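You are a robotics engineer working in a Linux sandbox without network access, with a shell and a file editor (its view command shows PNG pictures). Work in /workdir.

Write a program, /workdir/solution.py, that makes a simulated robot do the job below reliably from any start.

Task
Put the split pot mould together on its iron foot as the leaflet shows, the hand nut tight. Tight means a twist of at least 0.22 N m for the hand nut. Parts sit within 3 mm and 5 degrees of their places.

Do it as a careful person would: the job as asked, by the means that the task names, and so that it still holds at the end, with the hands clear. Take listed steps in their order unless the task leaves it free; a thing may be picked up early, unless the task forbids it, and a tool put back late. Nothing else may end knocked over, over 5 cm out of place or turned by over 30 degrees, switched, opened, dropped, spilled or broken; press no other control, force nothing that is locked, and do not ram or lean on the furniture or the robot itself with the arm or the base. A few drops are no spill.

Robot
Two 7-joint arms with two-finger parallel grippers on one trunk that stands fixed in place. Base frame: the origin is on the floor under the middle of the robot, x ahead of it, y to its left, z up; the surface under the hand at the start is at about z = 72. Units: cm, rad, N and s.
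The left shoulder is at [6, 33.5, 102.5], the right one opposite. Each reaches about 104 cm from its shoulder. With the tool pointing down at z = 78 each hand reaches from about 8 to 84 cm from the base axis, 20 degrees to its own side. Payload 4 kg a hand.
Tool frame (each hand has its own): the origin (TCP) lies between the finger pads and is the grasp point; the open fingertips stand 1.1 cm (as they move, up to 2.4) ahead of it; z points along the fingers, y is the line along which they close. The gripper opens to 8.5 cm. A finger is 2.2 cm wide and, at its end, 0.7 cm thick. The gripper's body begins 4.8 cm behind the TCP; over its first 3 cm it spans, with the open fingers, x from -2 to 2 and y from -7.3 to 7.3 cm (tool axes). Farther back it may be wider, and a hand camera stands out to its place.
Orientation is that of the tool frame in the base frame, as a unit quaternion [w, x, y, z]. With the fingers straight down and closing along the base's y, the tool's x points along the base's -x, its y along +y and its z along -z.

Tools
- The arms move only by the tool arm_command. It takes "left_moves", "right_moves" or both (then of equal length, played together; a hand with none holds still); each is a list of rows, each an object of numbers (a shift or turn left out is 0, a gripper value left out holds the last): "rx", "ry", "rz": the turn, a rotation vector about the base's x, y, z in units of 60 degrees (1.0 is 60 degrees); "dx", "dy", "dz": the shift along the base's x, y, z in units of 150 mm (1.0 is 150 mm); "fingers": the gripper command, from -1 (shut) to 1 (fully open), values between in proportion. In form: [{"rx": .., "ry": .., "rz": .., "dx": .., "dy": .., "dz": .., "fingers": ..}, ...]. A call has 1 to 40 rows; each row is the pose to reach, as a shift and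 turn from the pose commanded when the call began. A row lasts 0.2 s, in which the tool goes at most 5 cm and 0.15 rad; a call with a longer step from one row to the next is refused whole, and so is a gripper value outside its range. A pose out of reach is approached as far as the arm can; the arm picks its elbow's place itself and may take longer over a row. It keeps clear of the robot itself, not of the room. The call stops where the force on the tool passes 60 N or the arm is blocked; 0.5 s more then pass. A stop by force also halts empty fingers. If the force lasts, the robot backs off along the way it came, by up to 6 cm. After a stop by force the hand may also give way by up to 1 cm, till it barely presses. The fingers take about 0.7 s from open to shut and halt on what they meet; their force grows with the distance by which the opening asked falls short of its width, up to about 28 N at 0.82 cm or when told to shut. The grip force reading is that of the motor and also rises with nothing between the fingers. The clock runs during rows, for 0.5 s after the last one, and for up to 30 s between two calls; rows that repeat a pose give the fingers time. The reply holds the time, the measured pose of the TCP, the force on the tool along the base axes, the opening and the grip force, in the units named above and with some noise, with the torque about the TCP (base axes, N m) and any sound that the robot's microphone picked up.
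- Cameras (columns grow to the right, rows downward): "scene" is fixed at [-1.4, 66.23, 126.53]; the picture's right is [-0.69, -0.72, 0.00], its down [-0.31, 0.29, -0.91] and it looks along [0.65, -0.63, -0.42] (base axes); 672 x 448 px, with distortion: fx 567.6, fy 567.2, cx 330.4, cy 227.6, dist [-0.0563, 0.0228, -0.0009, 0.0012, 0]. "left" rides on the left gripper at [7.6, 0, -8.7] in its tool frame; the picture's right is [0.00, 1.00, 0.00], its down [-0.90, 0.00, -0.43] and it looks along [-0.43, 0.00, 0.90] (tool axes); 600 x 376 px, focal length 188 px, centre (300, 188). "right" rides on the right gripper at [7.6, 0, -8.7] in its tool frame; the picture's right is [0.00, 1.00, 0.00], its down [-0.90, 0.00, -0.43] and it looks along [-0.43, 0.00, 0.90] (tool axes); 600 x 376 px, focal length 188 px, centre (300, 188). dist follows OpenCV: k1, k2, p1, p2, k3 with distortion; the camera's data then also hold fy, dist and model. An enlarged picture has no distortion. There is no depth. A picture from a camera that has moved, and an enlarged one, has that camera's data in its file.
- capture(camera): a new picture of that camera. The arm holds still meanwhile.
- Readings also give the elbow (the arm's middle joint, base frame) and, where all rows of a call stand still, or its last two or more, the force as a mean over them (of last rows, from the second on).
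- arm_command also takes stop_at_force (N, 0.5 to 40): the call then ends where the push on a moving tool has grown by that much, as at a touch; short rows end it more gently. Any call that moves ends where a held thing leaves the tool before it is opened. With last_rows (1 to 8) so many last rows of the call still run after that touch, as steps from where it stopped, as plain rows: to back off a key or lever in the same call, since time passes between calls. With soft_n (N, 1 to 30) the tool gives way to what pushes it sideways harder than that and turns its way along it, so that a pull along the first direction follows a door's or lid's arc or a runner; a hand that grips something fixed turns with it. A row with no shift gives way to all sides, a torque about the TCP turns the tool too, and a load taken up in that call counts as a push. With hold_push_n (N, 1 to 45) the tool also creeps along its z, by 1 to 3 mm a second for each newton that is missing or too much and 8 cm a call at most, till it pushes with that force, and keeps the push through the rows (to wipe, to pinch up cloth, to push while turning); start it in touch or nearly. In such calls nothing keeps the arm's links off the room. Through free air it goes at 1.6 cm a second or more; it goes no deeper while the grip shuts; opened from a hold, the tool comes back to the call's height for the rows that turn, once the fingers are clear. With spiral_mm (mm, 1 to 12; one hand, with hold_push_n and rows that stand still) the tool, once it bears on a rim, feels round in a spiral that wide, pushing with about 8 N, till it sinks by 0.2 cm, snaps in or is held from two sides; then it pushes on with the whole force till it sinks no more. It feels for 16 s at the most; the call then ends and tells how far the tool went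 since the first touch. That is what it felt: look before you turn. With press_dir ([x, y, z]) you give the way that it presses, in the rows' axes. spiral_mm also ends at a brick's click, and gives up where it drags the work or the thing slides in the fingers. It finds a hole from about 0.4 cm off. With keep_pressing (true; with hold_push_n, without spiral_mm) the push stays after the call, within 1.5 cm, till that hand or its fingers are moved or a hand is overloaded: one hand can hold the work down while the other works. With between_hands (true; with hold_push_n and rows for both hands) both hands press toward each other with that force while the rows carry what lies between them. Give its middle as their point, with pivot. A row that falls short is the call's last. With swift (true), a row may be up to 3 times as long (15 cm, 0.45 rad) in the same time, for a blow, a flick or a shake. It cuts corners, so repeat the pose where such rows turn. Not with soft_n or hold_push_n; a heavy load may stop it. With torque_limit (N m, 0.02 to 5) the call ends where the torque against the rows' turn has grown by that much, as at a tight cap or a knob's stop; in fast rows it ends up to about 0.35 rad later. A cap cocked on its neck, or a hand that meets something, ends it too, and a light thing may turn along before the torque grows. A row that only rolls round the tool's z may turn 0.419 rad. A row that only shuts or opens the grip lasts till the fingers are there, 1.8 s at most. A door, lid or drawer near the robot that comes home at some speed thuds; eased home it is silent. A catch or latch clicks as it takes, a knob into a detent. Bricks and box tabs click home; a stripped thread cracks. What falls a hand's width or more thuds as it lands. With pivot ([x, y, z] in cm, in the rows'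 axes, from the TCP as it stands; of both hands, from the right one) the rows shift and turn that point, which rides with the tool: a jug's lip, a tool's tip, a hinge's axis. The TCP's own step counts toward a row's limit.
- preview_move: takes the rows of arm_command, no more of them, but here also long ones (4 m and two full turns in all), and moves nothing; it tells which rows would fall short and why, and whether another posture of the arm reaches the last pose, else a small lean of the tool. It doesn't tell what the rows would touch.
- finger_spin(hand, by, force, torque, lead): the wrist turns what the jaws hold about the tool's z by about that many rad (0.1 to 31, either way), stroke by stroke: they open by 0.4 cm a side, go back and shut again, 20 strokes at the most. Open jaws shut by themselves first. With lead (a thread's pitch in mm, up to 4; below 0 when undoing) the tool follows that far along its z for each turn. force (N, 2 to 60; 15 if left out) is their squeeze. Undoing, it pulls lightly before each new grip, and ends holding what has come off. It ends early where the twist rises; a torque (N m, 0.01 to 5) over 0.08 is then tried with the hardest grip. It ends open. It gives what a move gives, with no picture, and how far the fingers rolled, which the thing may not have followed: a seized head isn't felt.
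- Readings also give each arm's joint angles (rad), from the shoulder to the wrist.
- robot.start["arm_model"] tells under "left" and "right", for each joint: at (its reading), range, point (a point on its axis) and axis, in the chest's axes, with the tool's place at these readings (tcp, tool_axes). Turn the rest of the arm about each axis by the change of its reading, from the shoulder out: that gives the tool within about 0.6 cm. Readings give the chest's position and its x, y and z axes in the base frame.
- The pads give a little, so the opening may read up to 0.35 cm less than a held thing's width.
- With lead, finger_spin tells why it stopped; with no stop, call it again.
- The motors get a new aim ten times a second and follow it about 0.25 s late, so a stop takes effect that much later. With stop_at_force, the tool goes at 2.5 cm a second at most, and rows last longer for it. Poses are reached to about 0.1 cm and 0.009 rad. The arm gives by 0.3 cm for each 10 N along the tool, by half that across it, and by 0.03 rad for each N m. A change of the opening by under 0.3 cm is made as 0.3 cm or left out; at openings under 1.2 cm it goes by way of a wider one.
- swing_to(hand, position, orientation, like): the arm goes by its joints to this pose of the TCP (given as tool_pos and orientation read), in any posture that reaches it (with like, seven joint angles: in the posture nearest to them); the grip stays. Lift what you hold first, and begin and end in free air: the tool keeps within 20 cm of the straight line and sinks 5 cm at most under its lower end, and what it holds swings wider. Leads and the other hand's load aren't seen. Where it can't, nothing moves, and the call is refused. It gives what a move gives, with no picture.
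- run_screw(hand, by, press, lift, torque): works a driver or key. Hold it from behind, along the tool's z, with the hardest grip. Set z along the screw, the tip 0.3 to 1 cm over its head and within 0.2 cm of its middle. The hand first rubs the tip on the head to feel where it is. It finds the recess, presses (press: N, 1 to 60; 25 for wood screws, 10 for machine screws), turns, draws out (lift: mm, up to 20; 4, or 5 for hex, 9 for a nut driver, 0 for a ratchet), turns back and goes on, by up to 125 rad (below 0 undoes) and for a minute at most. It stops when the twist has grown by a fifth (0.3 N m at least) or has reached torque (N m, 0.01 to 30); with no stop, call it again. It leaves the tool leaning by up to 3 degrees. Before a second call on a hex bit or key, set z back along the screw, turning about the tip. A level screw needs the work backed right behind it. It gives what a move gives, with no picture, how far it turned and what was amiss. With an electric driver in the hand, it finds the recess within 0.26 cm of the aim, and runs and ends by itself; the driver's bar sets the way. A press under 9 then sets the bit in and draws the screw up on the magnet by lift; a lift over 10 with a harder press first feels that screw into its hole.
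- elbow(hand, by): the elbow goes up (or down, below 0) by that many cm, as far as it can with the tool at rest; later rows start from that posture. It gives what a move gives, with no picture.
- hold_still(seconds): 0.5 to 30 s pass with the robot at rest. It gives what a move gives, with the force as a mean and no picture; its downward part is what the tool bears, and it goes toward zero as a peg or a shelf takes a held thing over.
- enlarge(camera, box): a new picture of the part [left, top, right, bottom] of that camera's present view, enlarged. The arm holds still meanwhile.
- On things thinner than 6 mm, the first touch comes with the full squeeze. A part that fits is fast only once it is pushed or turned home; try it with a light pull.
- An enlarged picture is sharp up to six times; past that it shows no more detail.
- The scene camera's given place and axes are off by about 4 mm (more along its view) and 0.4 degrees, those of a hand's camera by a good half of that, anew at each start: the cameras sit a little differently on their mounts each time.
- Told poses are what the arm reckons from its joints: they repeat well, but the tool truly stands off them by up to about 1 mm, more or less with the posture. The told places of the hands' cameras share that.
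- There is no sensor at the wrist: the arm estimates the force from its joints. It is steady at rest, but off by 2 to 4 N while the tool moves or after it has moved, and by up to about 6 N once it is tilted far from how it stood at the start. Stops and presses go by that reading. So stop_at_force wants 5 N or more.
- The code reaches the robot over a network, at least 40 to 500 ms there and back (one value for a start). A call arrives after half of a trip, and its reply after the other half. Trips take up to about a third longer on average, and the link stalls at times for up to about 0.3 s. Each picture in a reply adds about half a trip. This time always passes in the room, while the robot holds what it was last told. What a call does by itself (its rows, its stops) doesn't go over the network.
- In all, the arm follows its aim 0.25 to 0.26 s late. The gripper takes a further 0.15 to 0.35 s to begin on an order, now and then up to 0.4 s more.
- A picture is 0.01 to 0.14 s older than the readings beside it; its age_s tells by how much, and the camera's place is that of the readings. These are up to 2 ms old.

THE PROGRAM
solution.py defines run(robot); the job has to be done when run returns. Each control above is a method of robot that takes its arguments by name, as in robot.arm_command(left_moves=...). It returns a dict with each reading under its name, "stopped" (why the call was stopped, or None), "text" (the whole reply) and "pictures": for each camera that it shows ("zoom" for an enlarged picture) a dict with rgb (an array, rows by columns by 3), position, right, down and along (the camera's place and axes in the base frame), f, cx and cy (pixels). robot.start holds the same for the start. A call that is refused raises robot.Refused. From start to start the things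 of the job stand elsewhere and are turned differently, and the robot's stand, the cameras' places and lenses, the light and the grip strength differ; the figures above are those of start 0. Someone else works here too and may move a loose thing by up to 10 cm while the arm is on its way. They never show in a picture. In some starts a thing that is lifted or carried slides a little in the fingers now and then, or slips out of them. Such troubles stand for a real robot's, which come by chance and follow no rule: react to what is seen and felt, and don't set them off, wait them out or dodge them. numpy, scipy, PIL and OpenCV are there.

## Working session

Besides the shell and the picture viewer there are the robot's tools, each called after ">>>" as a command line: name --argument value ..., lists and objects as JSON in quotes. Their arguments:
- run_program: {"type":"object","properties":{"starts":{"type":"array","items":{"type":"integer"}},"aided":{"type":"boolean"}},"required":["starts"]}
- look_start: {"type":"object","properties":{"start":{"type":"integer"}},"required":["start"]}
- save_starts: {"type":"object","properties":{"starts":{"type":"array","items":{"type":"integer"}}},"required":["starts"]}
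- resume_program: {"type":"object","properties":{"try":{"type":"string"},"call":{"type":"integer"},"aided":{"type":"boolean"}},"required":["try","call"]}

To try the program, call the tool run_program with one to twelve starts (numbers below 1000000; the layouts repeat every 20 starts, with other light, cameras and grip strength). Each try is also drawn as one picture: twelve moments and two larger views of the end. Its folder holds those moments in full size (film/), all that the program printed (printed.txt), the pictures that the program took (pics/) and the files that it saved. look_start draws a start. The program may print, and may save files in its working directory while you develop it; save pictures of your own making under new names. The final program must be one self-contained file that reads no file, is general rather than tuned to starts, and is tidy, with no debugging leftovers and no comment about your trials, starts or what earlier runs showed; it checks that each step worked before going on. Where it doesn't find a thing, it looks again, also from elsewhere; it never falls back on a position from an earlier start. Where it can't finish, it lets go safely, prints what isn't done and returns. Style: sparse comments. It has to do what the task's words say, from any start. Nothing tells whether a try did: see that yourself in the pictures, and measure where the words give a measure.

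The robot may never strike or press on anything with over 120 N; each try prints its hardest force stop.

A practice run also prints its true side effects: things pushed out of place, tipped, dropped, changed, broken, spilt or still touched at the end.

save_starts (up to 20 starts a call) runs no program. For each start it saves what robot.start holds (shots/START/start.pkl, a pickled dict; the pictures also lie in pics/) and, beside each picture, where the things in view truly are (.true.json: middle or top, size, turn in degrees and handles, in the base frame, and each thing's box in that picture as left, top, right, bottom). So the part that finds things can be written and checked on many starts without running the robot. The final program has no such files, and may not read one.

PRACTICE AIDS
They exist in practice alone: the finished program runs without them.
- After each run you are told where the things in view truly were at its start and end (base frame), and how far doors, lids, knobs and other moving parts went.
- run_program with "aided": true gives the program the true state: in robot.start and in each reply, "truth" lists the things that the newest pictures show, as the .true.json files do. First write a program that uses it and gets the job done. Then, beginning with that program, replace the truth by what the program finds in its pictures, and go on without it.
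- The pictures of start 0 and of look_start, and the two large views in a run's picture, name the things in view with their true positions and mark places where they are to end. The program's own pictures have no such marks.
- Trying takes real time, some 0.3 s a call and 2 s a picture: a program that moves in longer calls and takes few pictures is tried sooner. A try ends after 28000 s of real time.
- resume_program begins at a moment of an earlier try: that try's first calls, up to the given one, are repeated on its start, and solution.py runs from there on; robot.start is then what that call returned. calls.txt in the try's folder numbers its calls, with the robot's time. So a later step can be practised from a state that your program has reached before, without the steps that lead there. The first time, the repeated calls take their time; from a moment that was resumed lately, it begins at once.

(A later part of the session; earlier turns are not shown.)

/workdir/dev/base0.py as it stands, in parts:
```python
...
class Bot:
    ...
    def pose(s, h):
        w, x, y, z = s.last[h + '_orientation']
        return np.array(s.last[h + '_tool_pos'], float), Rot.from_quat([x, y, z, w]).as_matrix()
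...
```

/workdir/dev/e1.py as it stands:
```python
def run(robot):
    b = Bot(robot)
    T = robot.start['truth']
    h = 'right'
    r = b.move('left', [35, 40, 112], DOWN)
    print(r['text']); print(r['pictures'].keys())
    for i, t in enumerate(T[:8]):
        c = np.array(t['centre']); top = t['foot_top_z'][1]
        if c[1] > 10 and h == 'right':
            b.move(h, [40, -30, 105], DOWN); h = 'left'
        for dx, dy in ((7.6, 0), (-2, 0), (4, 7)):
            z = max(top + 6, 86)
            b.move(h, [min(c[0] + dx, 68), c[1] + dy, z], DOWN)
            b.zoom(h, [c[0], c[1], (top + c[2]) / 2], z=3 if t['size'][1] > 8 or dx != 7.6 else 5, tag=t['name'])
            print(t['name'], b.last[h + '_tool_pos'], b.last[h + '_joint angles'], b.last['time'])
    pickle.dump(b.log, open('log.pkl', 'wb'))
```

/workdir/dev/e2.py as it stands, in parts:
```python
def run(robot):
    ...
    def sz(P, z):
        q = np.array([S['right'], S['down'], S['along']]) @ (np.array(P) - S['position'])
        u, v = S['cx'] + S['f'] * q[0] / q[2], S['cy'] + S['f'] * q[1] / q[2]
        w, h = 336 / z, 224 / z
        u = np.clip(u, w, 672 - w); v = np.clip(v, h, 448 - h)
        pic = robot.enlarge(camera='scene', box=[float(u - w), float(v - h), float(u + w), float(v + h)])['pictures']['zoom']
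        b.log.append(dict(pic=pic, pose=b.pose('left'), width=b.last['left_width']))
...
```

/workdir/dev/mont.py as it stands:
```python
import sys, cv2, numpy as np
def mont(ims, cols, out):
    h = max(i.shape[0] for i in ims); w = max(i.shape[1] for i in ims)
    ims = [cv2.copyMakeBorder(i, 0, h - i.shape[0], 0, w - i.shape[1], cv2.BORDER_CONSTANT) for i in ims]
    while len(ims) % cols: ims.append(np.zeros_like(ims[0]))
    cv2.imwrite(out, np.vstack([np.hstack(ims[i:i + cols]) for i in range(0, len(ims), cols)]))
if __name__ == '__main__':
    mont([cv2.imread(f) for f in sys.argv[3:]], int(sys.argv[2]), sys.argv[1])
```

```bash
cd /workdir/dev && cat > p0_head.py <<'EOF'
"""Puts the split pot mould together: core, narrow cheeks, wide cheeks, clamp plate, hand nut.

Parts are located by fitting edge models of them to pictures of the hand cameras.
Units are cm and rad; poses are in the base frame.
"""
import cv2
import numpy as np
from scipy.spatial import ConvexHull
from scipy.spatial.transform import Rotation

X, Y, Z = np.eye(3)
DOWN = np.diag([-1.0, 1.0, -1.0])


def unit(v):
    return v / np.maximum(np.linalg.norm(v, axis=-1, keepdims=True), 1e-9)


def turn(vector):
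    return Rotation.from_rotvec(vector).as_matrix()


def turn_vector(R):
    return Rotation.from_matrix(R).as_rotvec()


def wrap(angle, period=2 * np.pi):
    return (angle + period / 2) % period - period / 2


def heading(v):
    return np.arctan2(v[1], v[0])


def flat(v):
    return np.array([v[0], v[1], 0.0])


def length(v):
    return float(np.linalg.norm(v))


class Pose:
    def __init__(self, p=(0, 0, 0), R=np.eye(3)):
        self.p, self.R = np.array(p, float), np.array(R, float)

    def __matmul__(self, other):
        return Pose(self.p + self.R @ other.p, self.R @ other.R)

    def __add__(self, shift):
        return Pose(self.p + shift, self.R)

    def __call__(self, points):
        return np.asarray(points) @ self.R.T + self.p

    def inverse(self):
        return Pose(-self.R.T @ self.p, self.R.T)

    def turned(self, vector, about=None):
        about = self.p if about is None else about
        R = turn(vector)
        return Pose(about + R @ (self.p - about), R @ self.R)


EOF
cat > p1_shapes.py <<'EOF'
# ---------------------------------------------------------------- shapes

def circle(radius, count=48):
    a = np.arange(count) * 2 * np.pi / count
    return radius * np.c_[np.cos(a), np.sin(a)]


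def rectangle(x0, x1, y0, y1):
    return np.array([[x0, y0], [x1, y0], [x1, y1], [x0, y1]])


def loft(outline, z0, z1, top=None):
    top = outline if top is None else top
    return np.c_[outline, np.full(len(outline), z0)], np.c_[top, np.full(len(top), z1)]


class Shape:
    """Edge samples and convex pieces of a thing, with its origin under its middle."""

    def __init__(self, lofts, holes=(), step=0.15):
        self.lofts = lofts
        self.pieces = [np.unique(ConvexHull(np.vstack(rings)).equations.round(4), axis=0) for rings in lofts]
        self.corners = np.vstack([np.vstack(rings) for rings in lofts])
        self.middle = (self.corners.min(0) + self.corners.max(0)) / 2
        self.radius = np.linalg.norm(self.corners - self.middle, axis=1).max()
        self.step = step
        self.holes = holes
        self._edges = None

    def edges(self):
        """Points, tangents, the normals of the two faces and whether they meet sharply."""
        if self._edges is None:
            rows = []
            for index, (low, high) in enumerate(self.lofts):
                others = self.pieces[:index] + self.pieces[index + 1:]
                rows += [row for row in self._samples(low, high, True) if self._exposed(row, others)]
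            for low, high in self.holes:
                rows += self._samples(low[::-1], high[::-1], False)
            P, T, A, B = np.array(rows).transpose(1, 0, 2)
            self._edges = P, T, A, B, (A * B).sum(1) < 0.88
        return self._edges

    def _samples(self, low, high, uprights):
        sides = unit(np.cross(np.roll(low, -1, 0) - low, high - low))
        rows = []
        for i, side in enumerate(sides):
            lines = [(low[i - 1], low[i], sides[i - 1], -Z), (high[i - 1], high[i], sides[i - 1], Z)]
            if uprights:
                lines.append((low[i], high[i], sides[i - 1], side))
            for a, b, first, second in lines:
                count = max(1, round(length(b - a) / self.step))
                rows += [(a + (b - a) * (k + 0.5) / count, unit(b - a), first, second) for k in range(count)]
        return rows

    @staticmethod
    def _exposed(row, others):
        point, _, a, b = row
        probes = np.array([point + 0.04 * a - 0.02 * b, point + 0.04 * b - 0.02 * a])
        return not any(((probes @ planes[:, :3].T + planes[:, 3]).max(1) < 0).any() for planes in others)


MOULD_RADIUS, CHEEK_FACE, HEIGHT = 5.0, 1.85, 7.0
CHEEK_OUT = (MOULD_RADIUS + CHEEK_FACE) / 2
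DISC_TOP, POST_TOP, STUD_TOP = 1.5, 8.3, 11.6
FLANGE_TOP, BOSS_TOP, NUT_TOP = 0.5, 1.7, 1.7


def cheek_shape(half_width):
    limit = np.arcsin(half_width / MOULD_RADIUS)
    a = np.linspace(-limit, limit, int(limit * 20))
    outline = list(MOULD_RADIUS * np.c_[np.cos(a), np.sin(a)])
    slot = [(CHEEK_FACE, 0.65), (CHEEK_FACE + 0.6, 0.86), (CHEEK_FACE + 0.6, -0.86), (CHEEK_FACE, -0.65)]
    if outline[-1][0] > CHEEK_FACE + 0.1:
        slot = [(CHEEK_FACE, half_width)] + slot + [(CHEEK_FACE, -half_width)]
    return Shape([loft(np.array(outline + slot) - [CHEEK_OUT, 0], 0, HEIGHT)])


def core_shape():
    lofts = [loft(rectangle(-1.8, 1.8, -1.8, 1.8), 0, HEIGHT)]
    tail = np.array([[1.8, -0.59], [2.4, -0.8], [2.4, 0.8], [1.8, 0.59]])
    tip = np.array([[1.8, -0.35], [2.26, -0.5], [2.26, 0.5], [1.8, 0.35]])
    for k in range(4):
        R = turn(Z * k * np.pi / 2)[:2, :2].T
        lofts += [loft(tail @ R, 0, HEIGHT - 1), loft(tail @ R, HEIGHT - 1, HEIGHT, tip @ R)]
    return Shape(lofts, [loft(rectangle(-0.65, 0.65, -0.65, 0.65), 0, HEIGHT)])


SHAPES = {
    "foot": Shape([loft(circle(6, 160), 0, DISC_TOP), loft(rectangle(-0.6, 0.6, -0.6, 0.6), DISC_TOP, POST_TOP),
                   loft(circle(0.39, 20), POST_TOP, STUD_TOP - 0.08),
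                   loft(circle(0.39, 20), STUD_TOP - 0.08, STUD_TOP, circle(0.32, 20))]),
    "core": core_shape(),
    "narrow": cheek_shape(1.8),
    "wide": cheek_shape(np.sqrt(MOULD_RADIUS ** 2 - CHEEK_FACE ** 2)),
    "plate": Shape([loft(circle(3.6, 96), 0, FLANGE_TOP), loft(circle(1.7, 64), FLANGE_TOP, BOSS_TOP)],
                   [loft(circle(0.45, 24), 0, BOSS_TOP)]),
    "nut": Shape([loft(circle(1.3), 0, 0.4), loft(circle(1.7, 12), 0.4, NUT_TOP)],
                 [loft(circle(0.4, 24), 0, NUT_TOP)]),
}
SYMMETRY = {"foot": 4, "core": 4, "narrow": 1, "wide": 1, "plate": 72, "nut": 12}


class Body:
    def __init__(self, kind, pose, shape=None):
        self.kind, self.pose, self.shape = kind, pose, shape or SHAPES[kind]

    def at(self, pose):
        return Body(self.kind, pose, self.shape)

    @property
    def middle(self):
        return self.pose(self.shape.middle)

    @property
    def lean(self):
        return float(np.arccos(np.clip(self.pose.R[2, 2], -1, 1)))

    def distance(self, points):
        """A lower bound of each point's distance from the body; below 0 inside."""
        local = self.pose.inverse()(points)
        return np.min([(local @ planes[:, :3].T + planes[:, 3]).max(1) for planes in self.shape.pieces], axis=0)

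    def hides(self, points, eye):
        inverse = self.pose.inverse()
        local, eye = inverse(points), inverse(eye)
        hidden = np.zeros(len(points), bool)
        aside = np.linalg.norm(np.cross(self.shape.middle - eye, unit(local - eye)), axis=1)
        near = np.flatnonzero(aside < self.shape.radius)
        for planes in self.shape.pieces:
            here = local[near] @ planes[:, :3].T + planes[:, 3]
            there = planes[:, :3] @ eye + planes[:, 3]
            t = here / np.where(np.abs(here - there) < 1e-9, 1e-9, here - there)
            enter = np.where(here > 0, np.where(there > 0, 2, t), 0).max(1)
            leave = np.where((there > 0) & (here <= 0), t, 1).min(1)
            hidden[near] |= enter < leave
        return hidden


def fingertip(width):
    """How far the fingertips stand ahead of the TCP at this opening."""
    return np.sqrt(5.7 ** 2 - (width / 2 - 0.52) ** 2) - 3.23


def gripper_shape(width):
    tip, half = fingertip(width), width / 2
    lofts = [loft(rectangle(-2, 2, -4.2, 4.2), -8, -4.8), loft(rectangle(-5.3, 4.5, -4.5, 4.5), -30, -8),
             loft(rectangle(6.3, 9.8, -2.4, 2.4), -16, -8)]
    for side in (np.array([1, 1]), np.array([-1, -1])):
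        knee = rectangle(-1.9, 1.9, half, half + 3.1) * side
        lofts += [loft(rectangle(-1.1, 1.1, half, half + 0.7) * side, tip - 3.8, tip),
                  loft(rectangle(-1.1, 1.1, half + 0.7, half + 1.4) * side, tip - 3.8, tip - 0.6),
                  loft(knee, tip - 5.2, tip - 3.8),
                  loft(rectangle(-1.9, 1.9, 0.5, 6.8) * side, -9, tip - 5.2, knee)]
    return Shape(lofts, step=0.6)


EOF
cat > p2_vision.py <<'EOF'
# ---------------------------------------------------------------- vision

class View:
    """A picture with its camera. mount is the camera's shared correction: shift and turn in its own axes."""

    def __init__(self, picture, mount, gripper=None):
        self.rgb = picture["rgb"]
        self.height, self.width = self.rgb.shape[:2]
        self.f = picture["f"]
        self.centre = np.array([picture["cx"], picture["cy"]]) - 0.5
        self.told = Pose(picture["position"], turn(turn_vector(np.c_[picture["right"], picture["down"], picture["along"]])))
        self.mount, self.gripper = mount, gripper
        self.own = np.zeros(6)
        self.tone = np.log(self.rgb.astype(np.float32) + 16)
        self._fields = {}
        self._colours = None

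    @property
    def camera(self):
        fix = self.mount + self.own
        return self.told @ Pose(fix[:3], turn(fix[3:]))

    def project(self, points):
        local = self.camera.inverse()(points)
        return self.centre + self.f * local[..., :2] / np.maximum(local[..., 2:], 0.1)

    def scale(self, point):
        return self.f / max(self.camera.inverse()(point)[2], 0.1)

    def inside(self, uv, margin=2):
        return ((uv > margin) & (uv < np.array([self.width, self.height]) - 1 - margin)).all(-1)

    def unblocked(self, points, bodies=()):
        eye = self.camera.p
        free = self.inside(self.project(points))
        for body in bodies:
            free[free] &= ~body.hides(points[free], eye)
        if self.gripper is not None:
            free[free] &= ~self.gripper.hides(points[free], eye + unit(points[free].mean(0) - eye) * 2 if free.any() else eye)
        return free

    def visible_edges(self, body, others=(), stride=1):
        """Indices of the body's edge samples that this view shows."""
        P, _, A, B, sharp = body.shape.edges()
        sight = unit(body.pose.inverse()(self.camera.p) - P)
        a, b = (A * sight).sum(1), (B * sight).sum(1)
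        index = np.flatnonzero(np.where(sharp, np.maximum(a, b) > 0.02, a * b < 0))[::stride]
        lifted = body.pose(P[index] + 0.03 * unit(A[index] + B[index]))
        return index[self.unblocked(lifted, [body, *others])]

    def normals(self, points, tangents):
        along = self.project(points + 0.01 * tangents) - self.project(points)
        return unit(along)[:, ::-1] * [1, -1], np.linalg.norm(along, axis=1) / 0.01

    def edge_field(self, blur):
        """Edge direction as a doubled angle, its size saturating with the contrast."""
        blur = max(0.7, round(blur * 2) / 2)
        if blur not in self._fields:
            tone = cv2.GaussianBlur(self.tone, (0, 0), 0.5 + blur * 0.4)
            gx, gy = cv2.Sobel(tone, cv2.CV_32F, 1, 0) / 8, cv2.Sobel(tone, cv2.CV_32F, 0, 1) / 8
            weights = np.array([[0.6, 0.6, 0.6], [2, -2, 0], [0.8, 0.8, -1.6]], np.float32).T
            gx, gy = gx @ weights, gy @ weights
            field = np.dstack([(gx * gx - gy * gy).sum(2), 2 * (gx * gy).sum(2)])
            energy = (gx * gx + gy * gy).sum(2, keepdims=True)
            field /= energy + 6 * np.median(energy) + 1e-6
            self._fields[blur] = cv2.GaussianBlur(field, (0, 0), blur * 0.7)
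        return self._fields[blur]

    def match(self, uv, normals, reach):
        """Offset along each normal to the likeliest edge, and that edge's strength."""
        step = max(0.5, reach / 12)
        count = int(np.ceil(reach / step)) + 1
        offsets = np.arange(-count, count + 1) * step
        image = cv2.GaussianBlur(self.tone, (0, 0), max(0.6, step))
        profile = 0
        for shift in (-1.5, 0, 1.5):
            at = (uv + shift * max(step, 1) * normals[:, ::-1] * [1, -1])[:, None] + offsets[:, None] * normals[:, None]
            profile = profile + cv2.remap(image, at.astype(np.float32), None, cv2.INTER_LINEAR, borderMode=cv2.BORDER_REPLICATE)
        slope = np.gradient(profile / 3, axis=1) / step * max(step, 1)
        grey = slope.mean(2, keepdims=True)
        size = np.sqrt(grey[..., 0] ** 2 + 3 * ((slope - grey) ** 2).sum(2))
        before, here, after = size[:, :-2], size[:, 1:-1], size[:, 2:]
        worth = (here > before) * (here >= after) * np.sqrt(here) * np.exp(-(offsets[1:-1] / reach) ** 2)
        rows, best = np.arange(len(uv)), worth.argmax(1)
        before, here, after = before[rows, best], here[rows, best], after[rows, best]
        fine = np.clip(0.5 * (after - before) / np.maximum(2 * here - before - after, 1e-6), -0.5, 0.5)
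        return offsets[1:-1][best] + fine * step, (worth[rows, best] > 0) * here ** 2 / (here ** 2 + 0.025 ** 2)


def search(body, views, axis, angles, reach, step, others=()):
    """The best of the poses turned about the axis and shifted across it, with its score."""
    P, T = body.shape.edges()[:2]
    across = unit(np.cross(axis, Y if abs(axis[1]) < 0.7 else X))
    ticks = np.arange(-round(reach / step), round(reach / step) + 1) * step
    shifts = (ticks[:, None, None] * across + ticks[None, :, None] * np.cross(axis, across)).reshape(-1, 3)
    best, best_score = body, -1.0
    for angle in angles:
        trial = body.at(body.pose.turned(axis * angle, body.middle))
        total, count = np.zeros(len(shifts)), 0
        for view in views:
            index = view.visible_edges(trial, others, stride=3)
            if len(index) < 10:
                continue
            points = trial.pose(P[index])
            normals, stretch = view.normals(points, T[index] @ trial.pose.R.T)
            weight = np.minimum(stretch / view.scale(body.middle), 1)
            doubled = np.c_[normals[:, 0] ** 2 - normals[:, 1] ** 2, 2 * normals[:, 0] * normals[:, 1]]
            uv = view.project(points[None] + shifts[:, None]).astype(np.float32)
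            field = cv2.remap(view.edge_field(0.6 * step * view.scale(body.middle)), uv, None, cv2.INTER_LINEAR)
            total += field.reshape(len(shifts), -1) @ (doubled * weight[:, None]).ravel()
            count += weight.sum()
        score = total / (count + 10)
        if score.max() > best_score:
            best, best_score = trial.at(trial.pose + shifts[score.argmax()]), score.max()
    return best, best_score


RESTING = np.array([3, 3, 1e-3, 1e-4, 1e-4, 1])
STANDING = np.array([3, 3, 0.3, 0.02, 0.02, 1])
LOOSE = np.array([3, 3, 3, 1, 1, 1])
MOUNT_SPREAD = np.array([0.2, 0.2, 0.2, 0.004, 0.004, 0.004])
POSTURE_SPREAD = np.array([0.025, 0.025, 0.025, 0.0006, 0.0006, 0.0006])


def fit(body, views, spread=RESTING, others=(), reaches=(0.3, 0.2, 0.12, 0.08, 0.06), calibrate=False):
    """Draws the body's edges onto those of the pictures. Returns it with the share of its edges found.

    With calibrate, the mount of the views' camera is estimated too.
    """
    P, T = body.shape.edges()[:2]
    spreads = [spread] + ([MOUNT_SPREAD] + [POSTURE_SPREAD] * len(views) if calibrate else [])
    prior = 1 / np.concatenate(spreads) ** 2
    moved = np.zeros(6)
    support = 0.0
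    for reach in reaches:
        matches = []
        for number, view in enumerate(views):
            index = view.visible_edges(body, others)
            if len(index) < 10:
                continue
            points = body.pose(P[index])
            uv = view.project(points)
            normals, stretch = view.normals(points, T[index] @ body.pose.R.T)
            scale = view.scale(body.middle)
            offset, strength = view.match(uv, normals, max(reach * scale, 1.5))
            matches.append((number, view, P[index], uv + offset[:, None] * normals, normals,
                            strength, np.minimum(stretch / scale, 1), scale))
        if not matches:
            return body, 0.0
        for _ in range(3):
            state = np.concatenate([moved] + ([views[0].mount] + [view.own for view in views] if calibrate else []))
            H, g = np.diag(prior), prior * state
            found = expected = 0.0
            for number, view, local, seen, normals, strength, share, scale in matches:
                points, camera = body.pose(local), view.camera
                q = camera.inverse()(points)
                miss = ((view.project(points) - seen) * normals).sum(1)
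                pull = view.f / q[:, 2:] * np.c_[normals, -(normals * q[:, :2]).sum(1) / q[:, 2]]
                world = pull @ camera.R.T
                J = np.zeros((len(miss), len(prior)))
                J[:, :6] = np.c_[world, np.cross(points - body.middle, world)]
                if calibrate:
                    J[:, 6:12] = J[:, 12 + 6 * number:18 + 6 * number] = -np.c_[pull, np.cross(q, pull)]
                weight = strength * share / (1 + (miss / max(0.35 * reach * scale, 0.6)) ** 2) ** 2
                H += J.T @ (J * weight[:, None]) / 4
                g += J.T @ (miss * weight) / 4
                found += (share * (strength > 0.3) * (np.abs(miss) < max(0.05 * scale, 1.0))).sum()
                expected += share.sum()
            change = -np.linalg.solve(H, g)
            moved += change[:6]
            body = body.at(body.pose.turned(change[3:6], body.middle) + change[:3])
            if calibrate:
                views[0].mount += change[6:12]
                for number, view in enumerate(views):
                    view.own += change[12 + 6 * number:18 + 6 * number]
            support = found / (expected + 5)
    return body, support


EOF
cat > lab.py <<'EOF'
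import sys, pickle, glob, time, os
sys.path.insert(0, '/workdir/dev')
from mont import mont
for f in sorted(glob.glob('/workdir/dev/p[0-9]_*.py')):
    exec(compile(open(f).read(), f, 'exec'))
KIND = {'iron mould foot': 'foot', 'dovetailed core': 'core', 'wide mould cheek': 'wide', 'narrow mould cheek': 'narrow', 'clamp plate': 'plate', 'hand nut': 'nut'}
def truth_bodies(T):
    return [Body(KIND[t['name']], Pose([t['centre'][0], t['centre'][1], t['foot_top_z'][0]], turn(Z * np.radians(t['yaw'])))) for t in T if t['name'] in KIND]
def mkview(e, mount=None):
    g = Body('gripper', Pose(*e['pose']), gripper_shape(e.get('width', 8.5))) if e.get('pose') is not None else None
    return View(e['pic'], np.zeros(6) if mount is None else mount, g)
def draw(view, bodies, others=(), k=1):
    im = cv2.resize(view.rgb[..., ::-1].copy(), None, fx=k, fy=k, interpolation=cv2.INTER_CUBIC)
    for b in bodies:
        idx = view.visible_edges(b, [o for o in list(bodies) + list(others) if o is not b])
        for u, v in (view.project(b.pose(b.shape.edges()[0][idx])) + .5) * k - .5:
            cv2.circle(im, (int(round(u * 16)), int(round(v * 16))), 12, (0, 0, 255), -1, cv2.LINE_AA, 4)
    return im
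def show(b): return f"{b.kind} {b.pose.p.round(3)} yaw {np.degrees(heading(b.pose.R[:,0])):.2f} lean {np.degrees(b.lean):.2f}"
EOF
cat > /tmp/t1.py <<'EOF'
exec(open('/workdir/dev/lab.py').read())
L = pickle.load(open('/workdir/runs/003_start17/log.pkl','rb'))
import json
T = pickle.load(open('/workdir/shots/17/start.pkl','rb'))
TB = truth_bodies(json.load(open('/workdir/shots/17/pics/000_scene.true.json'))['things'])
ims=[]
for i,b in enumerate(TB):
    vs=[mkview(e) for e in L[3*i:3*i+3]]
    oth=[o for o in TB if o is not b]
    t=time.time()
    b2,s=search(b,vs[:1],Z,np.radians(np.arange(-10,11,5)),1.0,0.15,oth); t1=time.time()
    b3,q=fit(b2,vs[:1],RESTING,oth)
    m=np.zeros(6)
    for v in vs: v.mount=m
    b4,q4=fit(b3,vs,RESTING,oth,reaches=(.5,.3,.2,.12,.08,.06,.06),calibrate=True)
    print(show(b),'|',round(s,2),show(b3),round(q,2),'|',show(b4),round(q4,2),m.round(4),round(t1-t,2),round(time.time()-t1,2))
    if i in (0,1,2,4,6,7): ims+= [draw(vs[0],[b4],oth), draw(vs[1],[b4],oth),draw(vs[2],[b4],oth)]
mont(ims,3,'/tmp/o.png')
EOF
python3 /tmp/t1.py
```

```text
foot [49.3  3.  72. ] yaw 97.00 lean 0.00 | 0.78 foot [48.988  3.009 72.   ] yaw 94.87 lean 0.00 0.91 | foot [49.052  2.91  72.   ] yaw 97.44 lean 0.00 0.89 [ 0.0002 -0.0268  0.055  -0.0027 -0.0029 -0.0026] 0.15 0.17
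core [ 40.1 -14.5  72. ] yaw -4.00 lean 0.00 | 0.52 core [ 39.746 -14.614  72.   ] yaw -3.72 lean 0.00 0.97 | core [ 39.794 -14.651  72.   ] yaw -3.75 lean 0.00 0.88 [-0.0013 -0.0494  0.1029 -0.0009 -0.0016 -0.    ] 0.12 0.16
wide [36.6  3.6 72. ] yaw 29.00 lean 0.00 | 0.61 wide [36.322  3.432 72.   ] yaw 29.02 lean 0.00 0.71 | wide [36.329  3.419 72.   ] yaw 28.96 lean 0.00 0.99 [ 0.0034 -0.0593  0.1137 -0.0013 -0.0037 -0.0018] 0.06 0.12
wide [55.2 26.2 72. ] yaw 97.00 lean 0.00 | 0.53 wide [55.203 26.458 72.   ] yaw 96.70 lean 0.00 0.74 | wide [55.312 26.393 72.   ] yaw 96.76 lean 0.00 0.99 [-0.0064  0.1269 -0.2531 -0.001  -0.0018 -0.0023] 0.03 0.12
narrow [ 49.7 -12.9  72. ] yaw -16.00 lean 0.00 | 0.44 narrow [ 49.814 -12.595  72.   ] yaw -16.26 lean 0.00 0.68 | narrow [ 49.817 -12.689  72.   ] yaw -16.15 lean 0.00 0.96 [-0.0071  0.1147 -0.2518 -0.0008 -0.0017 -0.0034] 0.05 0.12
narrow [ 49.1 -22.   72. ] yaw -16.00 lean 0.00 | 0.45 narrow [ 49.161 -21.777  72.   ] yaw -16.65 lean 0.00 0.76 | narrow [ 49.194 -21.835  72.   ] yaw -16.45 lean 0.00 0.96 [-0.0016  0.125  -0.2697 -0.0006 -0.002  -0.002 ] 0.04 0.12
plate [43.4 15.4 72. ] yaw -79.00 lean 0.00 | 0.62 plate [43.497 15.683 72.   ] yaw -89.13 lean 0.00 0.54 | plate [43.52  15.638 72.   ] yaw -90.26 lean 0.00 0.97 [ 0.0009  0.0874 -0.1833 -0.001  -0.0011 -0.0019] 0.06 0.13
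nut [33.7 24.3 72. ] yaw 152.00 lean 0.00 | 0.57 nut [33.81  24.557 72.   ] yaw 152.19 lean 0.00 0.95 | nut [33.801 24.552 72.   ] yaw 152.21 lean 0.00 0.97 [-2.300e-03  8.610e-02 -1.831e-01 -2.000e-04 -1.000e-04 -1.800e-03] 0.04 0.1
```

View /tmp/o.png

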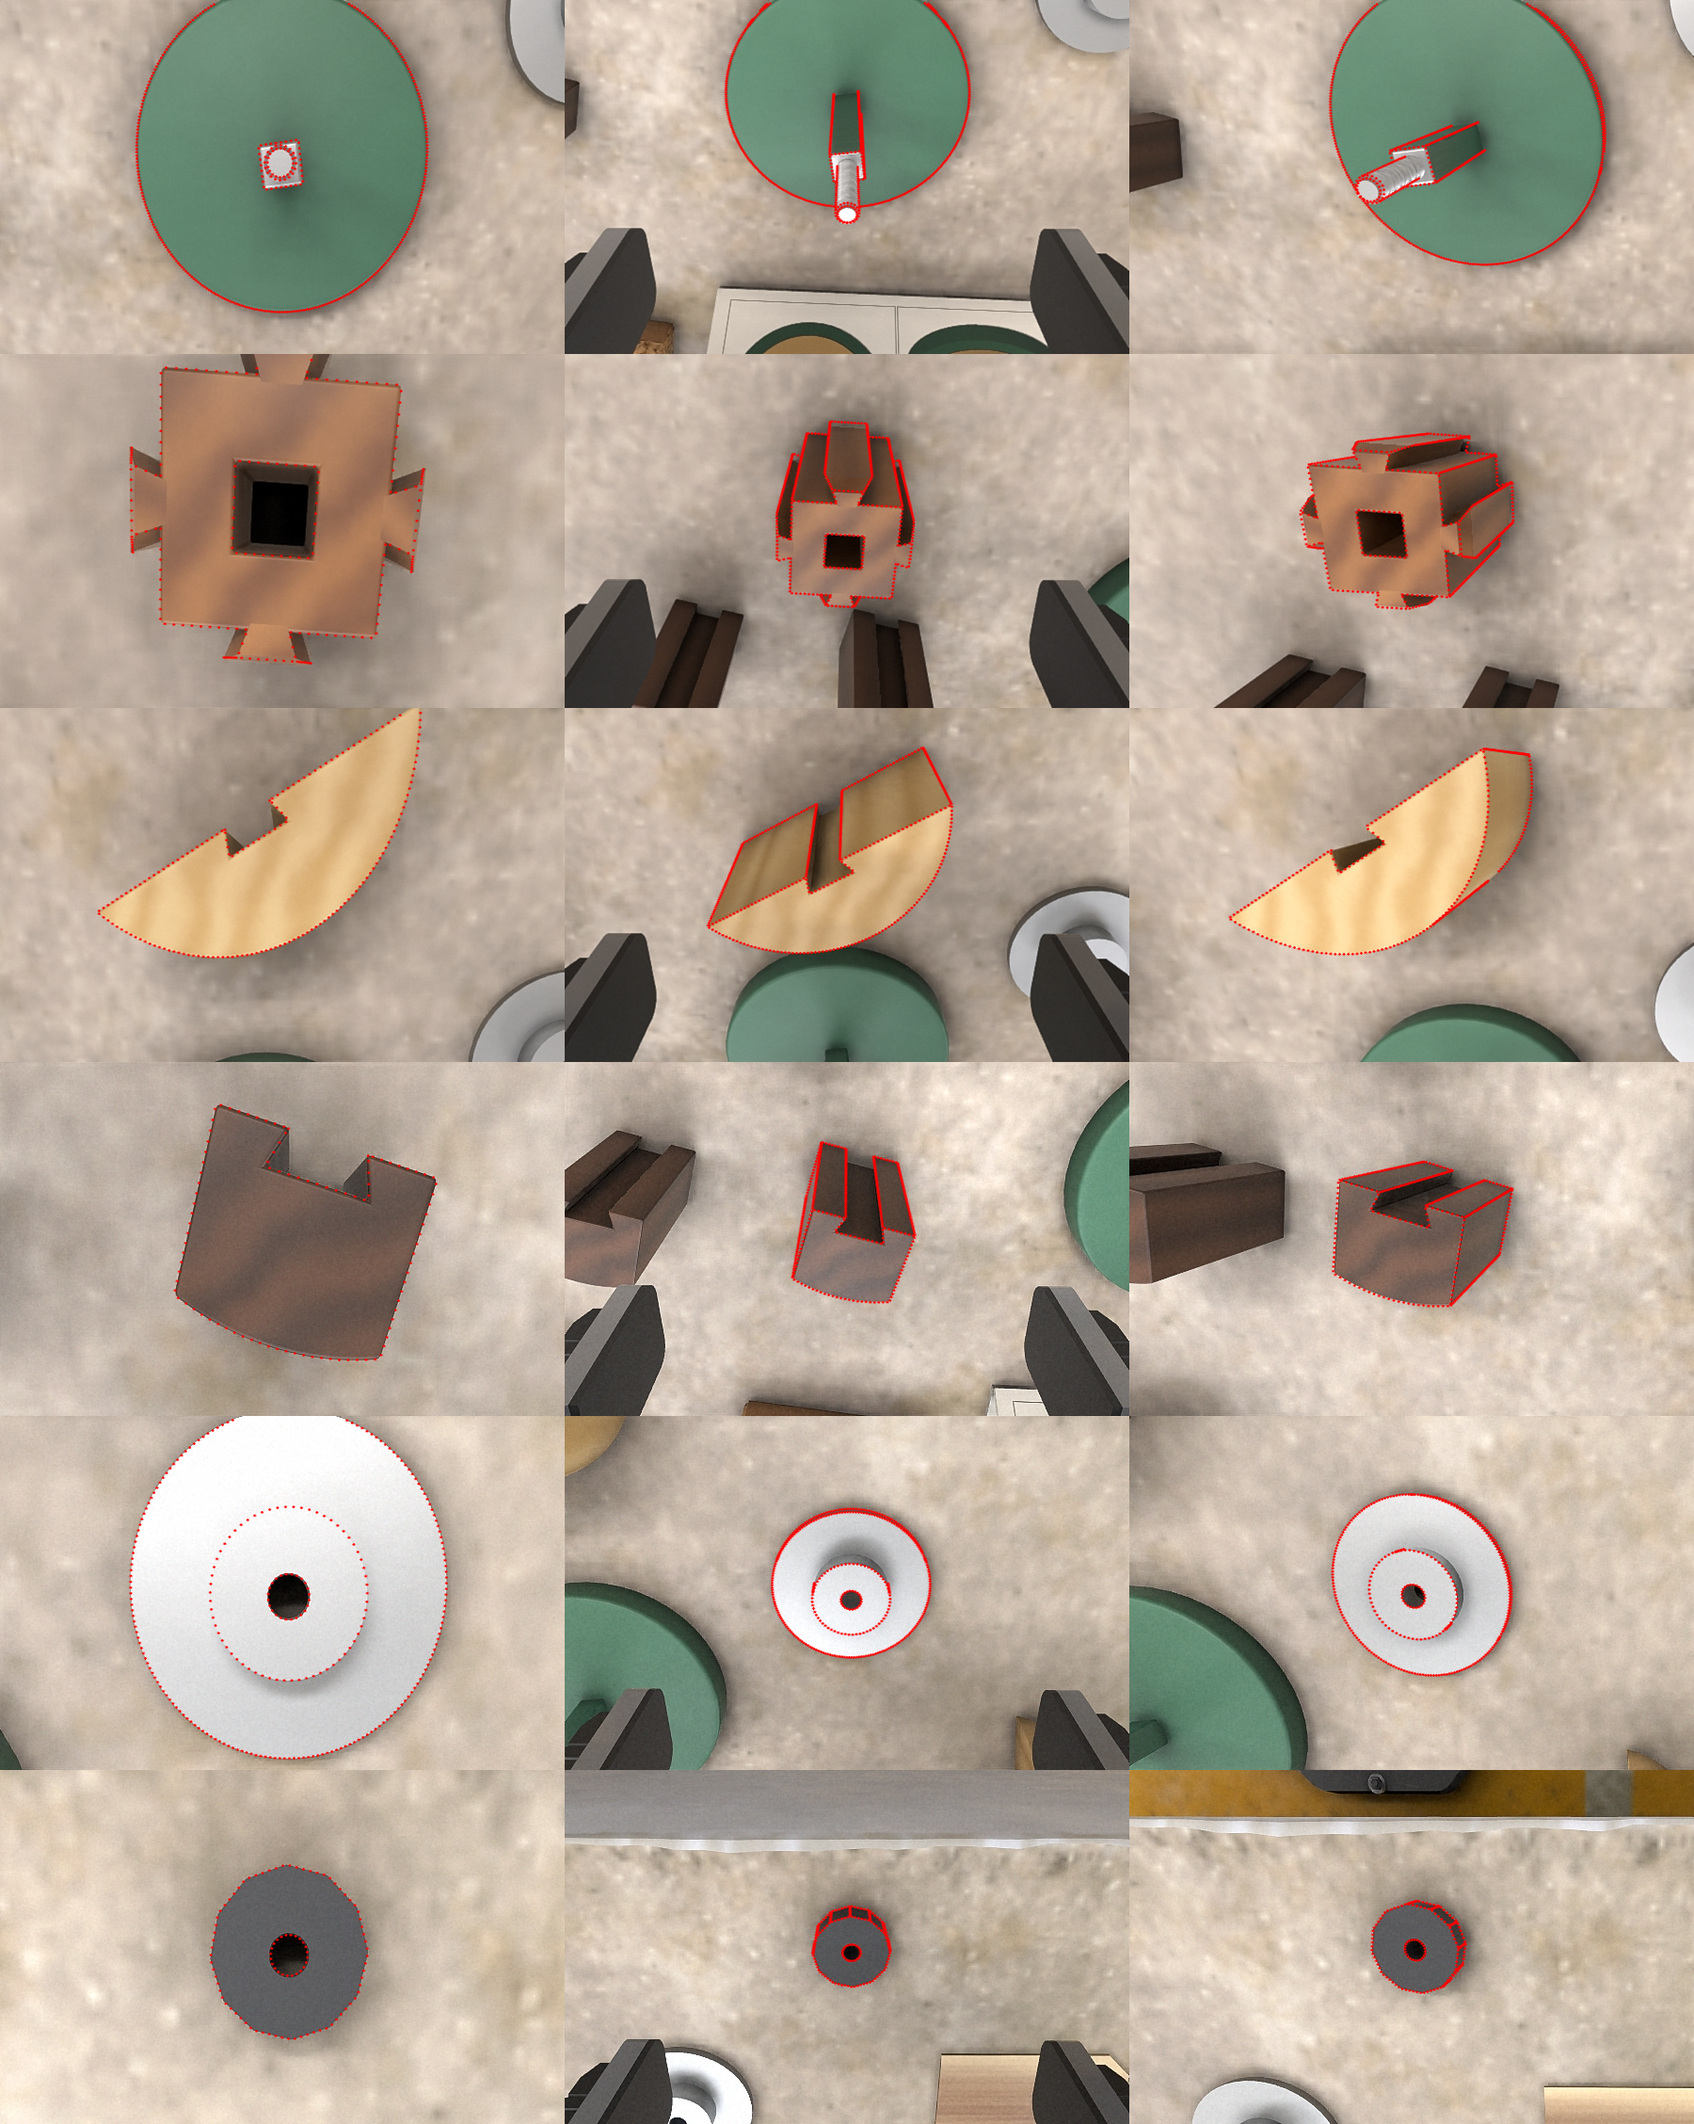

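>>> save_starts --starts '[40,41,42,43,44,45,46,47,48,49,50,51,52,53,54,55,56,57,58,59]'

```text
shots/40: start.pkl, pics/000_scene.true.json, pics/000_right.true.json, pics/000_left.true.json
shots/41: start.pkl, pics/000_scene.true.json, pics/000_right.true.json, pics/000_left.true.json
shots/42: start.pkl, pics/000_scene.true.json, pics/000_right.true.json, pics/000_left.true.json
shots/43: start.pkl, pics/000_scene.true.json, pics/000_right.true.json, pics/000_left.true.json
shots/44: start.pkl, pics/000_scene.true.json, pics/000_right.true.json, pics/000_left.true.json
shots/45: start.pkl, pics/000_scene.true.json, pics/000_right.true.json, pics/000_left.true.json
shots/46: start.pkl, pics/000_scene.true.json, pics/000_right.true.json, pics/000_left.true.json
shots/47: start.pkl, pics/000_scene.true.json, pics/000_right.true.json, pics/000_left.true.json
shots/48: start.pkl, pics/000_scene.true.json, pics/000_right.true.json, pics/000_left.true.json
shots/49: start.pkl, pics/000_scene.true.json, pics/000_right.true.json, pics/000_left.true.json
shots/50: start.pkl, pics/000_scene.true.json, pics/000_right.true.json, pics/000_left.true.json
shots/51: start.pkl, pics/000_scene.true.json, pics/000_right.true.json, pics/000_left.true.json
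shots/52: start.pkl, pics/000_scene.true.json, pics/000_right.true.json, pics/000_left.true.json
shots/53: start.pkl, pics/000_scene.true.json, pics/000_right.true.json, pics/000_left.true.json
shots/54: start.pkl, pics/000_scene.true.json, pics/000_right.true.json, pics/000_left.true.json
shots/55: start.pkl, pics/000_scene.true.json, pics/000_right.true.json, pics/000_left.true.json
shots/56: start.pkl, pics/000_scene.true.json, pics/000_right.true.json, pics/000_left.true.json
shots/57: start.pkl, pics/000_scene.true.json, pics/000_right.true.json, pics/000_left.true.json
shots/58: start.pkl, pics/000_scene.true.json, pics/000_right.true.json, pics/000_left.true.json
shots/59: start.pkl, pics/000_scene.true.json, pics/000_right.true.json, pics/000_left.true.json
```

```bash
cd /workdir; cat > /tmp/t2.py <<'EOF'
exec(open('/workdir/dev/lab.py').read())
np.set_printoptions(suppress=True, linewidth=200)
for s in (21,22,23):
    D = pickle.load(open(f'/workdir/runs/005_start{s}/log.pkl','rb'))
    b = truth_bodies(D['truth'])[0]
    print(show(b))
    for sel,sp in (([0,1,2,3,4,5],RESTING),([0,1,2,3,4,5],np.array([3,3,3,1e-4,1e-4,1])),([0,1,3,5],RESTING),([0,1,2],RESTING),([1,3],RESTING)):
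        m=np.zeros(6); vs=[mkview(D['cal'][i],m) for i in sel]
        b4,q4=fit(b,vs,sp,reaches=(.7,.5,.3,.2,.12,.08,.06,.06),calibrate=True)
        print('  ',sel,show(b4),round(q4,2),m.round(4), np.abs([v.own for v in vs]).max(0).round(4))
import json
for s in list(range(20)):
    st = pickle.load(open(f'/workdir/shots/{s}/start.pkl','rb'))
    o=[]
    for h in ('left','right'):
        p=st['pictures'][h]; A=np.array(st['arm_model'][h]['tool_axes']).T
        o.append((list(set(p)-{'rgb','position','right','down','along','f','cx','cy','age_s'}), p['f'], (A.T@(p['position']-st[h+'_tool_pos'])).round(2).tolist(), (A.T@p['along']).round(3).tolist()))
    if s<6: print(s,o)
EOF
python3 /tmp/t2.py
```

```text
foot [44.3 -4.5 72. ] yaw 163.00 lean 0.00
   [0, 1, 2, 3, 4, 5] foot [44.266 -4.507 72.   ] yaw 164.40 lean 0.00 0.96 [-0.16   -0.1022  0.0209 -0.0012 -0.0016  0.0006] [0.0068 0.0241 0.0088 0.0004 0.0002 0.0001]
   [0, 1, 2, 3, 4, 5] foot [44.272 -4.508 71.879] yaw 164.31 lean 0.00 0.96 [-0.1577 -0.1491  0.1284 -0.0013 -0.0017  0.0006] [0.0079 0.0184 0.0094 0.0003 0.0001 0.0001]
   [0, 1, 3, 5] foot [44.279 -4.509 72.   ] yaw 164.60 lean 0.00 0.96 [-0.1752 -0.0839  0.0193 -0.0009 -0.0012  0.0007] [0.0061 0.0151 0.0074 0.0002 0.0001 0.0001]
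   [0, 1, 2] foot [44.267 -4.496 72.   ] yaw 165.08 lean 0.00 0.96 [-0.161  -0.0981  0.034  -0.0008 -0.0013  0.0008] [0.0065 0.0064 0.0036 0.0001 0.0001 0.0001]
   [1, 3] foot [44.272 -4.501 72.   ] yaw 164.97 lean 0.00 0.95 [-0.1653 -0.0819  0.0359 -0.0002 -0.0014 -0.0004] [0.0013 0.0022 0.0036 0.     0.     0.    ]
foot [47.6  3.7 72. ] yaw -17.00 lean 0.00
   [0, 1, 2, 3, 4, 5] foot [47.593  3.526 72.   ] yaw -15.89 lean 0.00 0.95 [ 0.1271  0.1973 -0.1875 -0.0028  0.0046  0.002 ] [0.0102 0.0199 0.0087 0.0003 0.0002 0.0001]
   [0, 1, 2, 3, 4, 5] foot [47.601  3.528 71.835] yaw -15.91 lean 0.00 0.95 [ 0.1234  0.1334 -0.0407 -0.0029  0.0047  0.002 ] [0.0101 0.0124 0.0118 0.0002 0.0002 0.0001]
   [0, 1, 3, 5] foot [47.599  3.524 72.   ] yaw -15.23 lean 0.00 0.95 [ 0.1221  0.2164 -0.1926 -0.0026  0.0043  0.0026] [0.0075 0.0145 0.0083 0.0002 0.0001 0.0001]
   [0, 1, 2] foot [47.599  3.53  72.   ] yaw -14.96 lean 0.00 0.94 [ 0.1231  0.1982 -0.1723 -0.0028  0.0045  0.0027] [0.0027 0.0131 0.007  0.0001 0.0001 0.    ]
   [1, 3] foot [47.609  3.524 72.   ] yaw -14.21 lean 0.00 0.93 [ 0.1673  0.2243 -0.1738 -0.0018  0.0028  0.001 ] [0.0014 0.0054 0.009  0.     0.0001 0.    ]
foot [54.8 -3.2 72. ] yaw 162.00 lean 0.00
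   [0, 1, 2, 3, 4, 5] foot [54.851 -3.166 72.   ] yaw 162.90 lean 0.00 0.97 [-0.0029  0.1898  0.1     0.0022  0.0001 -0.0037] [0.0123 0.0233 0.0136 0.0004 0.0002 0.0001]
   [0, 1, 2, 3, 4, 5] foot [54.857 -3.167 71.877] yaw 162.97 lean 0.00 0.97 [ 0.0021  0.1445  0.2103  0.0023 -0.0001 -0.0036] [0.0131 0.0112 0.0114 0.0002 0.0002 0.0001]
   [0, 1, 3, 5] foot [54.859 -3.177 72.   ] yaw 162.98 lean 0.00 0.97 [-0.0034  0.1879  0.0958  0.0018 -0.0011 -0.0009] [0.0072 0.0094 0.0102 0.0001 0.0001 0.0001]
   [0, 1, 2] foot [54.858 -3.177 72.   ] yaw 164.46 lean 0.00 0.96 [-0.0003  0.2114  0.0985  0.0025 -0.0012 -0.0011] [0.0026 0.0102 0.0058 0.0001 0.0001 0.    ]
   [1, 3] foot [54.868 -3.175 72.   ] yaw 163.14 lean 0.00 0.96 [-0.0045  0.1671  0.1069  0.0012 -0.0009 -0.0004] [0.     0.0027 0.0037 0.     0.     0.    ]
0 [([], 188.4, [7.58, -0.14, -8.65], [-0.431, -0.0, 0.902]), ([], 188.4, [7.57, 0.01, -8.66], [-0.431, -0.001, 0.902])]
1 [([], 188.4, [7.66, 0.07, -8.68], [-0.43, -0.0, 0.903]), ([], 188.4, [7.58, -0.03, -8.65], [-0.43, -0.0, 0.903])]
2 [([], 188.4, [7.55, -0.08, -8.68], [-0.43, 0.0, 0.903]), ([], 188.4, [7.58, -0.0, -8.68], [-0.43, 0.0, 0.903])]
3 [([], 188.4, [7.5, -0.06, -8.67], [-0.431, 0.002, 0.903]), ([], 188.4, [7.56, 0.0, -8.67], [-0.431, 0.001, 0.903])]
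4 [([], 188.4, [7.5, -0.03, -8.68], [-0.431, 0.002, 0.902]), ([], 188.4, [7.55, 0.02, -8.67], [-0.431, 0.002, 0.902])]
5 [([], 188.4, [7.64, -0.06, -8.68], [-0.431, 0.0, 0.902]), ([], 188.4, [7.54, 0.0, -8.67], [-0.431, 0.0, 0.902])]
```

```bash
cd /workdir; cat > /tmp/t2.py <<'EOF'
exec(open('/workdir/dev/lab.py').read())
np.set_printoptions(suppress=True, linewidth=200)
def off(e):
    p=e['pic']; C=np.c_[p['right'],p['down'],p['along']]
    a=.4450; M=np.array([[0,1,0],[-np.cos(a),0,-np.sin(a)],[-np.sin(a),0,np.cos(a)]]).T
    R=C@M.T
    return (R.T@(p['position']-e['pose'][0])).round(2), turn_vector(e['pose'][1].T@R).round(4)
for s in (20,21,22,23):
    D = pickle.load(open(f'/workdir/runs/005_start{s}/log.pkl','rb'))
    print(s)
    for e in D['survey']+D['cal']: print('  ',e['hand'],e['pose'][0],*off(e))
EOF
python3 /tmp/t2.py | head -34
```

```text
20
   left [ 46.01  27.89 104.03] [ 7.58 -0.09 -8.67] [ 0.0001  0.0017 -0.0001]
   right [ 45.96 -19.91 104.  ] [ 7.56 -0.02 -8.66] [-0.0015  0.0004  0.0004]
   left [ 57.99  12.1  104.08] [ 7.58 -0.05 -8.66] [-0.001   0.001   0.0001]
   right [ 58.1   -6.   104.01] [ 7.61  0.07 -8.61] [-0.0007  0.0008 -0.0017]
   left [ 53.3    2.48 101.96] [ 7.59 -0.09 -8.68] [-0.      0.0024 -0.0003]
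   left [45.72  2.62 91.96] [ 7.59 -0.12 -8.64] [-0.0013  0.002  -0.0005]
   left [45.74 10.18 90.04] [ 7.66 -0.04 -8.66] [-0.0014  0.0008 -0.0017]
   left [38.07  2.63 89.96] [ 7.56  0.07 -8.7 ] [-0.0005 -0.0006 -0.0002]
   left [43.75  2.59 92.05] [ 7.53  0.06 -8.66] [ 0.0002 -0.0013 -0.0007]
   left [ 38.16   2.58 102.01] [ 7.56  0.1  -8.68] [0.0001 0.0004 0.0007]
21
   left [ 46.01  27.97 103.93] [ 7.62  0.1  -8.69] [-0.0014  0.0005  0.001 ]
   right [ 45.98 -20.08 104.01] [ 7.53  0.03 -8.68] [-0.0002  0.002  -0.0009]
   left [ 57.96  12.11 104.15] [ 7.62  0.1  -8.69] [-0.0005  0.0005  0.0011]
   right [ 58.04  -5.96 103.96] [ 7.6  -0.04 -8.74] [-0.0016 -0.0048 -0.0014]
   right [ 51.84  -4.48 101.99] [ 7.58 -0.02 -8.71] [ 0.0013 -0.0007 -0.0005]
   right [44.34 -4.51 92.04] [ 7.6  -0.   -8.69] [ 0.     -0.0014 -0.0003]
   right [ 44.32 -12.03  90.05] [ 7.53 -0.05 -8.68] [-0.0006  0.001   0.0008]
   right [36.69 -4.47 90.03] [ 7.57  0.03 -8.7 ] [-0.0001  0.0023 -0.0006]
   right [42.34 -4.44 92.  ] [ 7.58  0.01 -8.68] [ 0.0006  0.0011 -0.0007]
   right [ 36.73  -4.49 101.95] [ 7.57  0.04 -8.66] [-0.0007  0.0008 -0.0003]
22
   left [ 45.99  28.03 103.96] [ 7.55 -0.12 -8.68] [-0.0007 -0.0006  0.002 ]
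   right [ 45.96 -20.03 104.06] [ 7.55  0.   -8.68] [0.0025 0.004  0.0005]
   left [ 58.02  12.   104.01] [ 7.56 -0.09 -8.67] [-0.0005  0.0004  0.0004]
   right [ 58.    -6.12 104.02] [ 7.56 -0.02 -8.69] [0.0002 0.0008 0.0013]
   left [ 55.2    3.66 102.1 ] [ 7.56 -0.1  -8.64] [ 0.0004 -0.0006  0.0016]
   left [47.57  3.62 91.92] [ 7.57 -0.06 -8.69] [0.0009 0.0003 0.0009]
   left [47.59 11.33 89.95] [ 7.65  0.02 -8.68] [-0.0002  0.0009  0.0001]
   left [39.96  3.67 89.99] [ 7.59  0.11 -8.67] [-0.0007 -0.0003 -0.0009]
   left [45.57  3.75 91.98] [ 7.58  0.09 -8.68] [-0.0004 -0.0002  0.0002]
   left [ 39.98   3.69 102.03] [ 7.59  0.08 -8.66] [-0.0005  0.0018  0.0001]
23
```

```bash
cd /workdir; cat >> dev/lab.py <<'EOF'
import json
def shot_truth(s):
    T = {}
    for c in ('scene', 'left', 'right'):
        for t in json.load(open(f'/workdir/shots/{s}/pics/000_{c}.true.json'))['things']: T[(t['name'], tuple(t['centre']))] = t
    return list(T.values())
def shot_views(s):
    st = pickle.load(open(f'/workdir/shots/{s}/start.pkl', 'rb'))
    return [mkview(dict(pic=st['pictures'][h], pose=(st[h + '_tool_pos'], DOWN))) for h in ('left', 'right')], st
np.set_printoptions(suppress=True, linewidth=200)
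EOF
cat > /tmp/t3.py <<'EOF'
exec(open('/workdir/dev/lab.py').read())
import collections
S=collections.defaultdict(list)
gx,gy=np.meshgrid(np.arange(40,66,1.),np.arange(-30,36,1.)); G=np.c_[gx.ravel(),gy.ravel(),np.full(gx.size,72.)]
W=np.array([[1/3,1/3,1/3],[1,-1,0],[.5,.5,-1]]).T
def samp(v,P): return cv2.remap(cv2.GaussianBlur(v.tone,(0,0),.7), v.project(P).astype('f4')[None],None,cv2.INTER_LINEAR)[0]
rng=np.random.default_rng(0)
for s in list(range(20))+list(range(40,60)):
    T=shot_truth(s); B=truth_bodies(T); vs,st=shot_views(s)
    for v in vs:
        g=G[v.unblocked(G,B)]; c=samp(v,g); ref=np.median(c,0)
        S['table'].append((c-ref)@W)
        for b in B:
            P=b.middle+rng.uniform(-1,1,(3000,3))*[6,6,6 if b.kind=='foot' else 3.5]
            P=P[b.distance(P)<(-.5 if b.kind not in('plate',) else -.15)]
            P=P[v.unblocked(P,[o for o in B if o is not b])]
            if len(P)>2: S[b.kind].append((samp(v,P)-ref)@W)
for k,v in S.items():
    a=np.vstack(v); m=np.array([np.median(x,0) for x in v])
    print(k,len(v),'mean',a.mean(0).round(2),'sd',a.std(0).round(2),'med range',m.min(0).round(2),m.max(0).round(2))
import matplotlib; matplotlib.use('Agg'); import matplotlib.pyplot as plt
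f,ax=plt.subplots(1,3,figsize=(16,5.5))
for k,v in S.items():
    a=np.vstack([x[rng.integers(0,len(x),12)] for x in v])
    for A,(i,j) in zip(ax,((0,1),(0,2),(1,2))): A.scatter(a[:,i],a[:,j],s=3,label=k); A.grid(True)
ax[0].legend(); plt.tight_layout(); plt.savefig('/tmp/o.png')
EOF
python3 /tmp/t3.py
```

```text
table 80 mean [-0.04  0.    0.01] sd [0.15 0.03 0.08] med range [-0.   -0.01 -0.02] [0. 0. 0.]
foot 80 mean [-0.45 -0.35 -0.11] sd [0.13 0.05 0.01] med range [-0.49 -0.4  -0.12] [-0.33 -0.32 -0.09]
core 80 mean [-0.75  0.24  0.31] sd [0.38 0.05 0.08] med range [-1.23  0.19  0.2 ] [-0.29  0.29  0.41]
wide 158 mean [-0.23  0.12  0.32] sd [0.26 0.03 0.06] med range [-0.62  0.01  0.21] [0.13 0.16 0.4 ]
narrow 155 mean [-0.89  0.13  0.1 ] sd [0.31 0.03 0.05] med range [-1.51  0.06  0.01] [-0.49  0.18  0.19]
plate 80 mean [-0.03 -0.07 -0.11] sd [0.25 0.01 0.02] med range [-0.32 -0.09 -0.14] [ 0.34 -0.05 -0.07]
nut 62 mean [-0.83 -0.07 -0.12] sd [0.2  0.01 0.03] med range [-1.24 -0.09 -0.16] [-0.61 -0.03 -0.06]Traceback (most recent call last):
  File "/tmp/t3.py", line 21, in <module>
    import matplotlib; matplotlib.use('Agg'); import matplotlib.pyplot as plt
    ^^^^^^^^^^^^^^^^^
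ModuleNotFoundError: No module named 'matplotlib'
```

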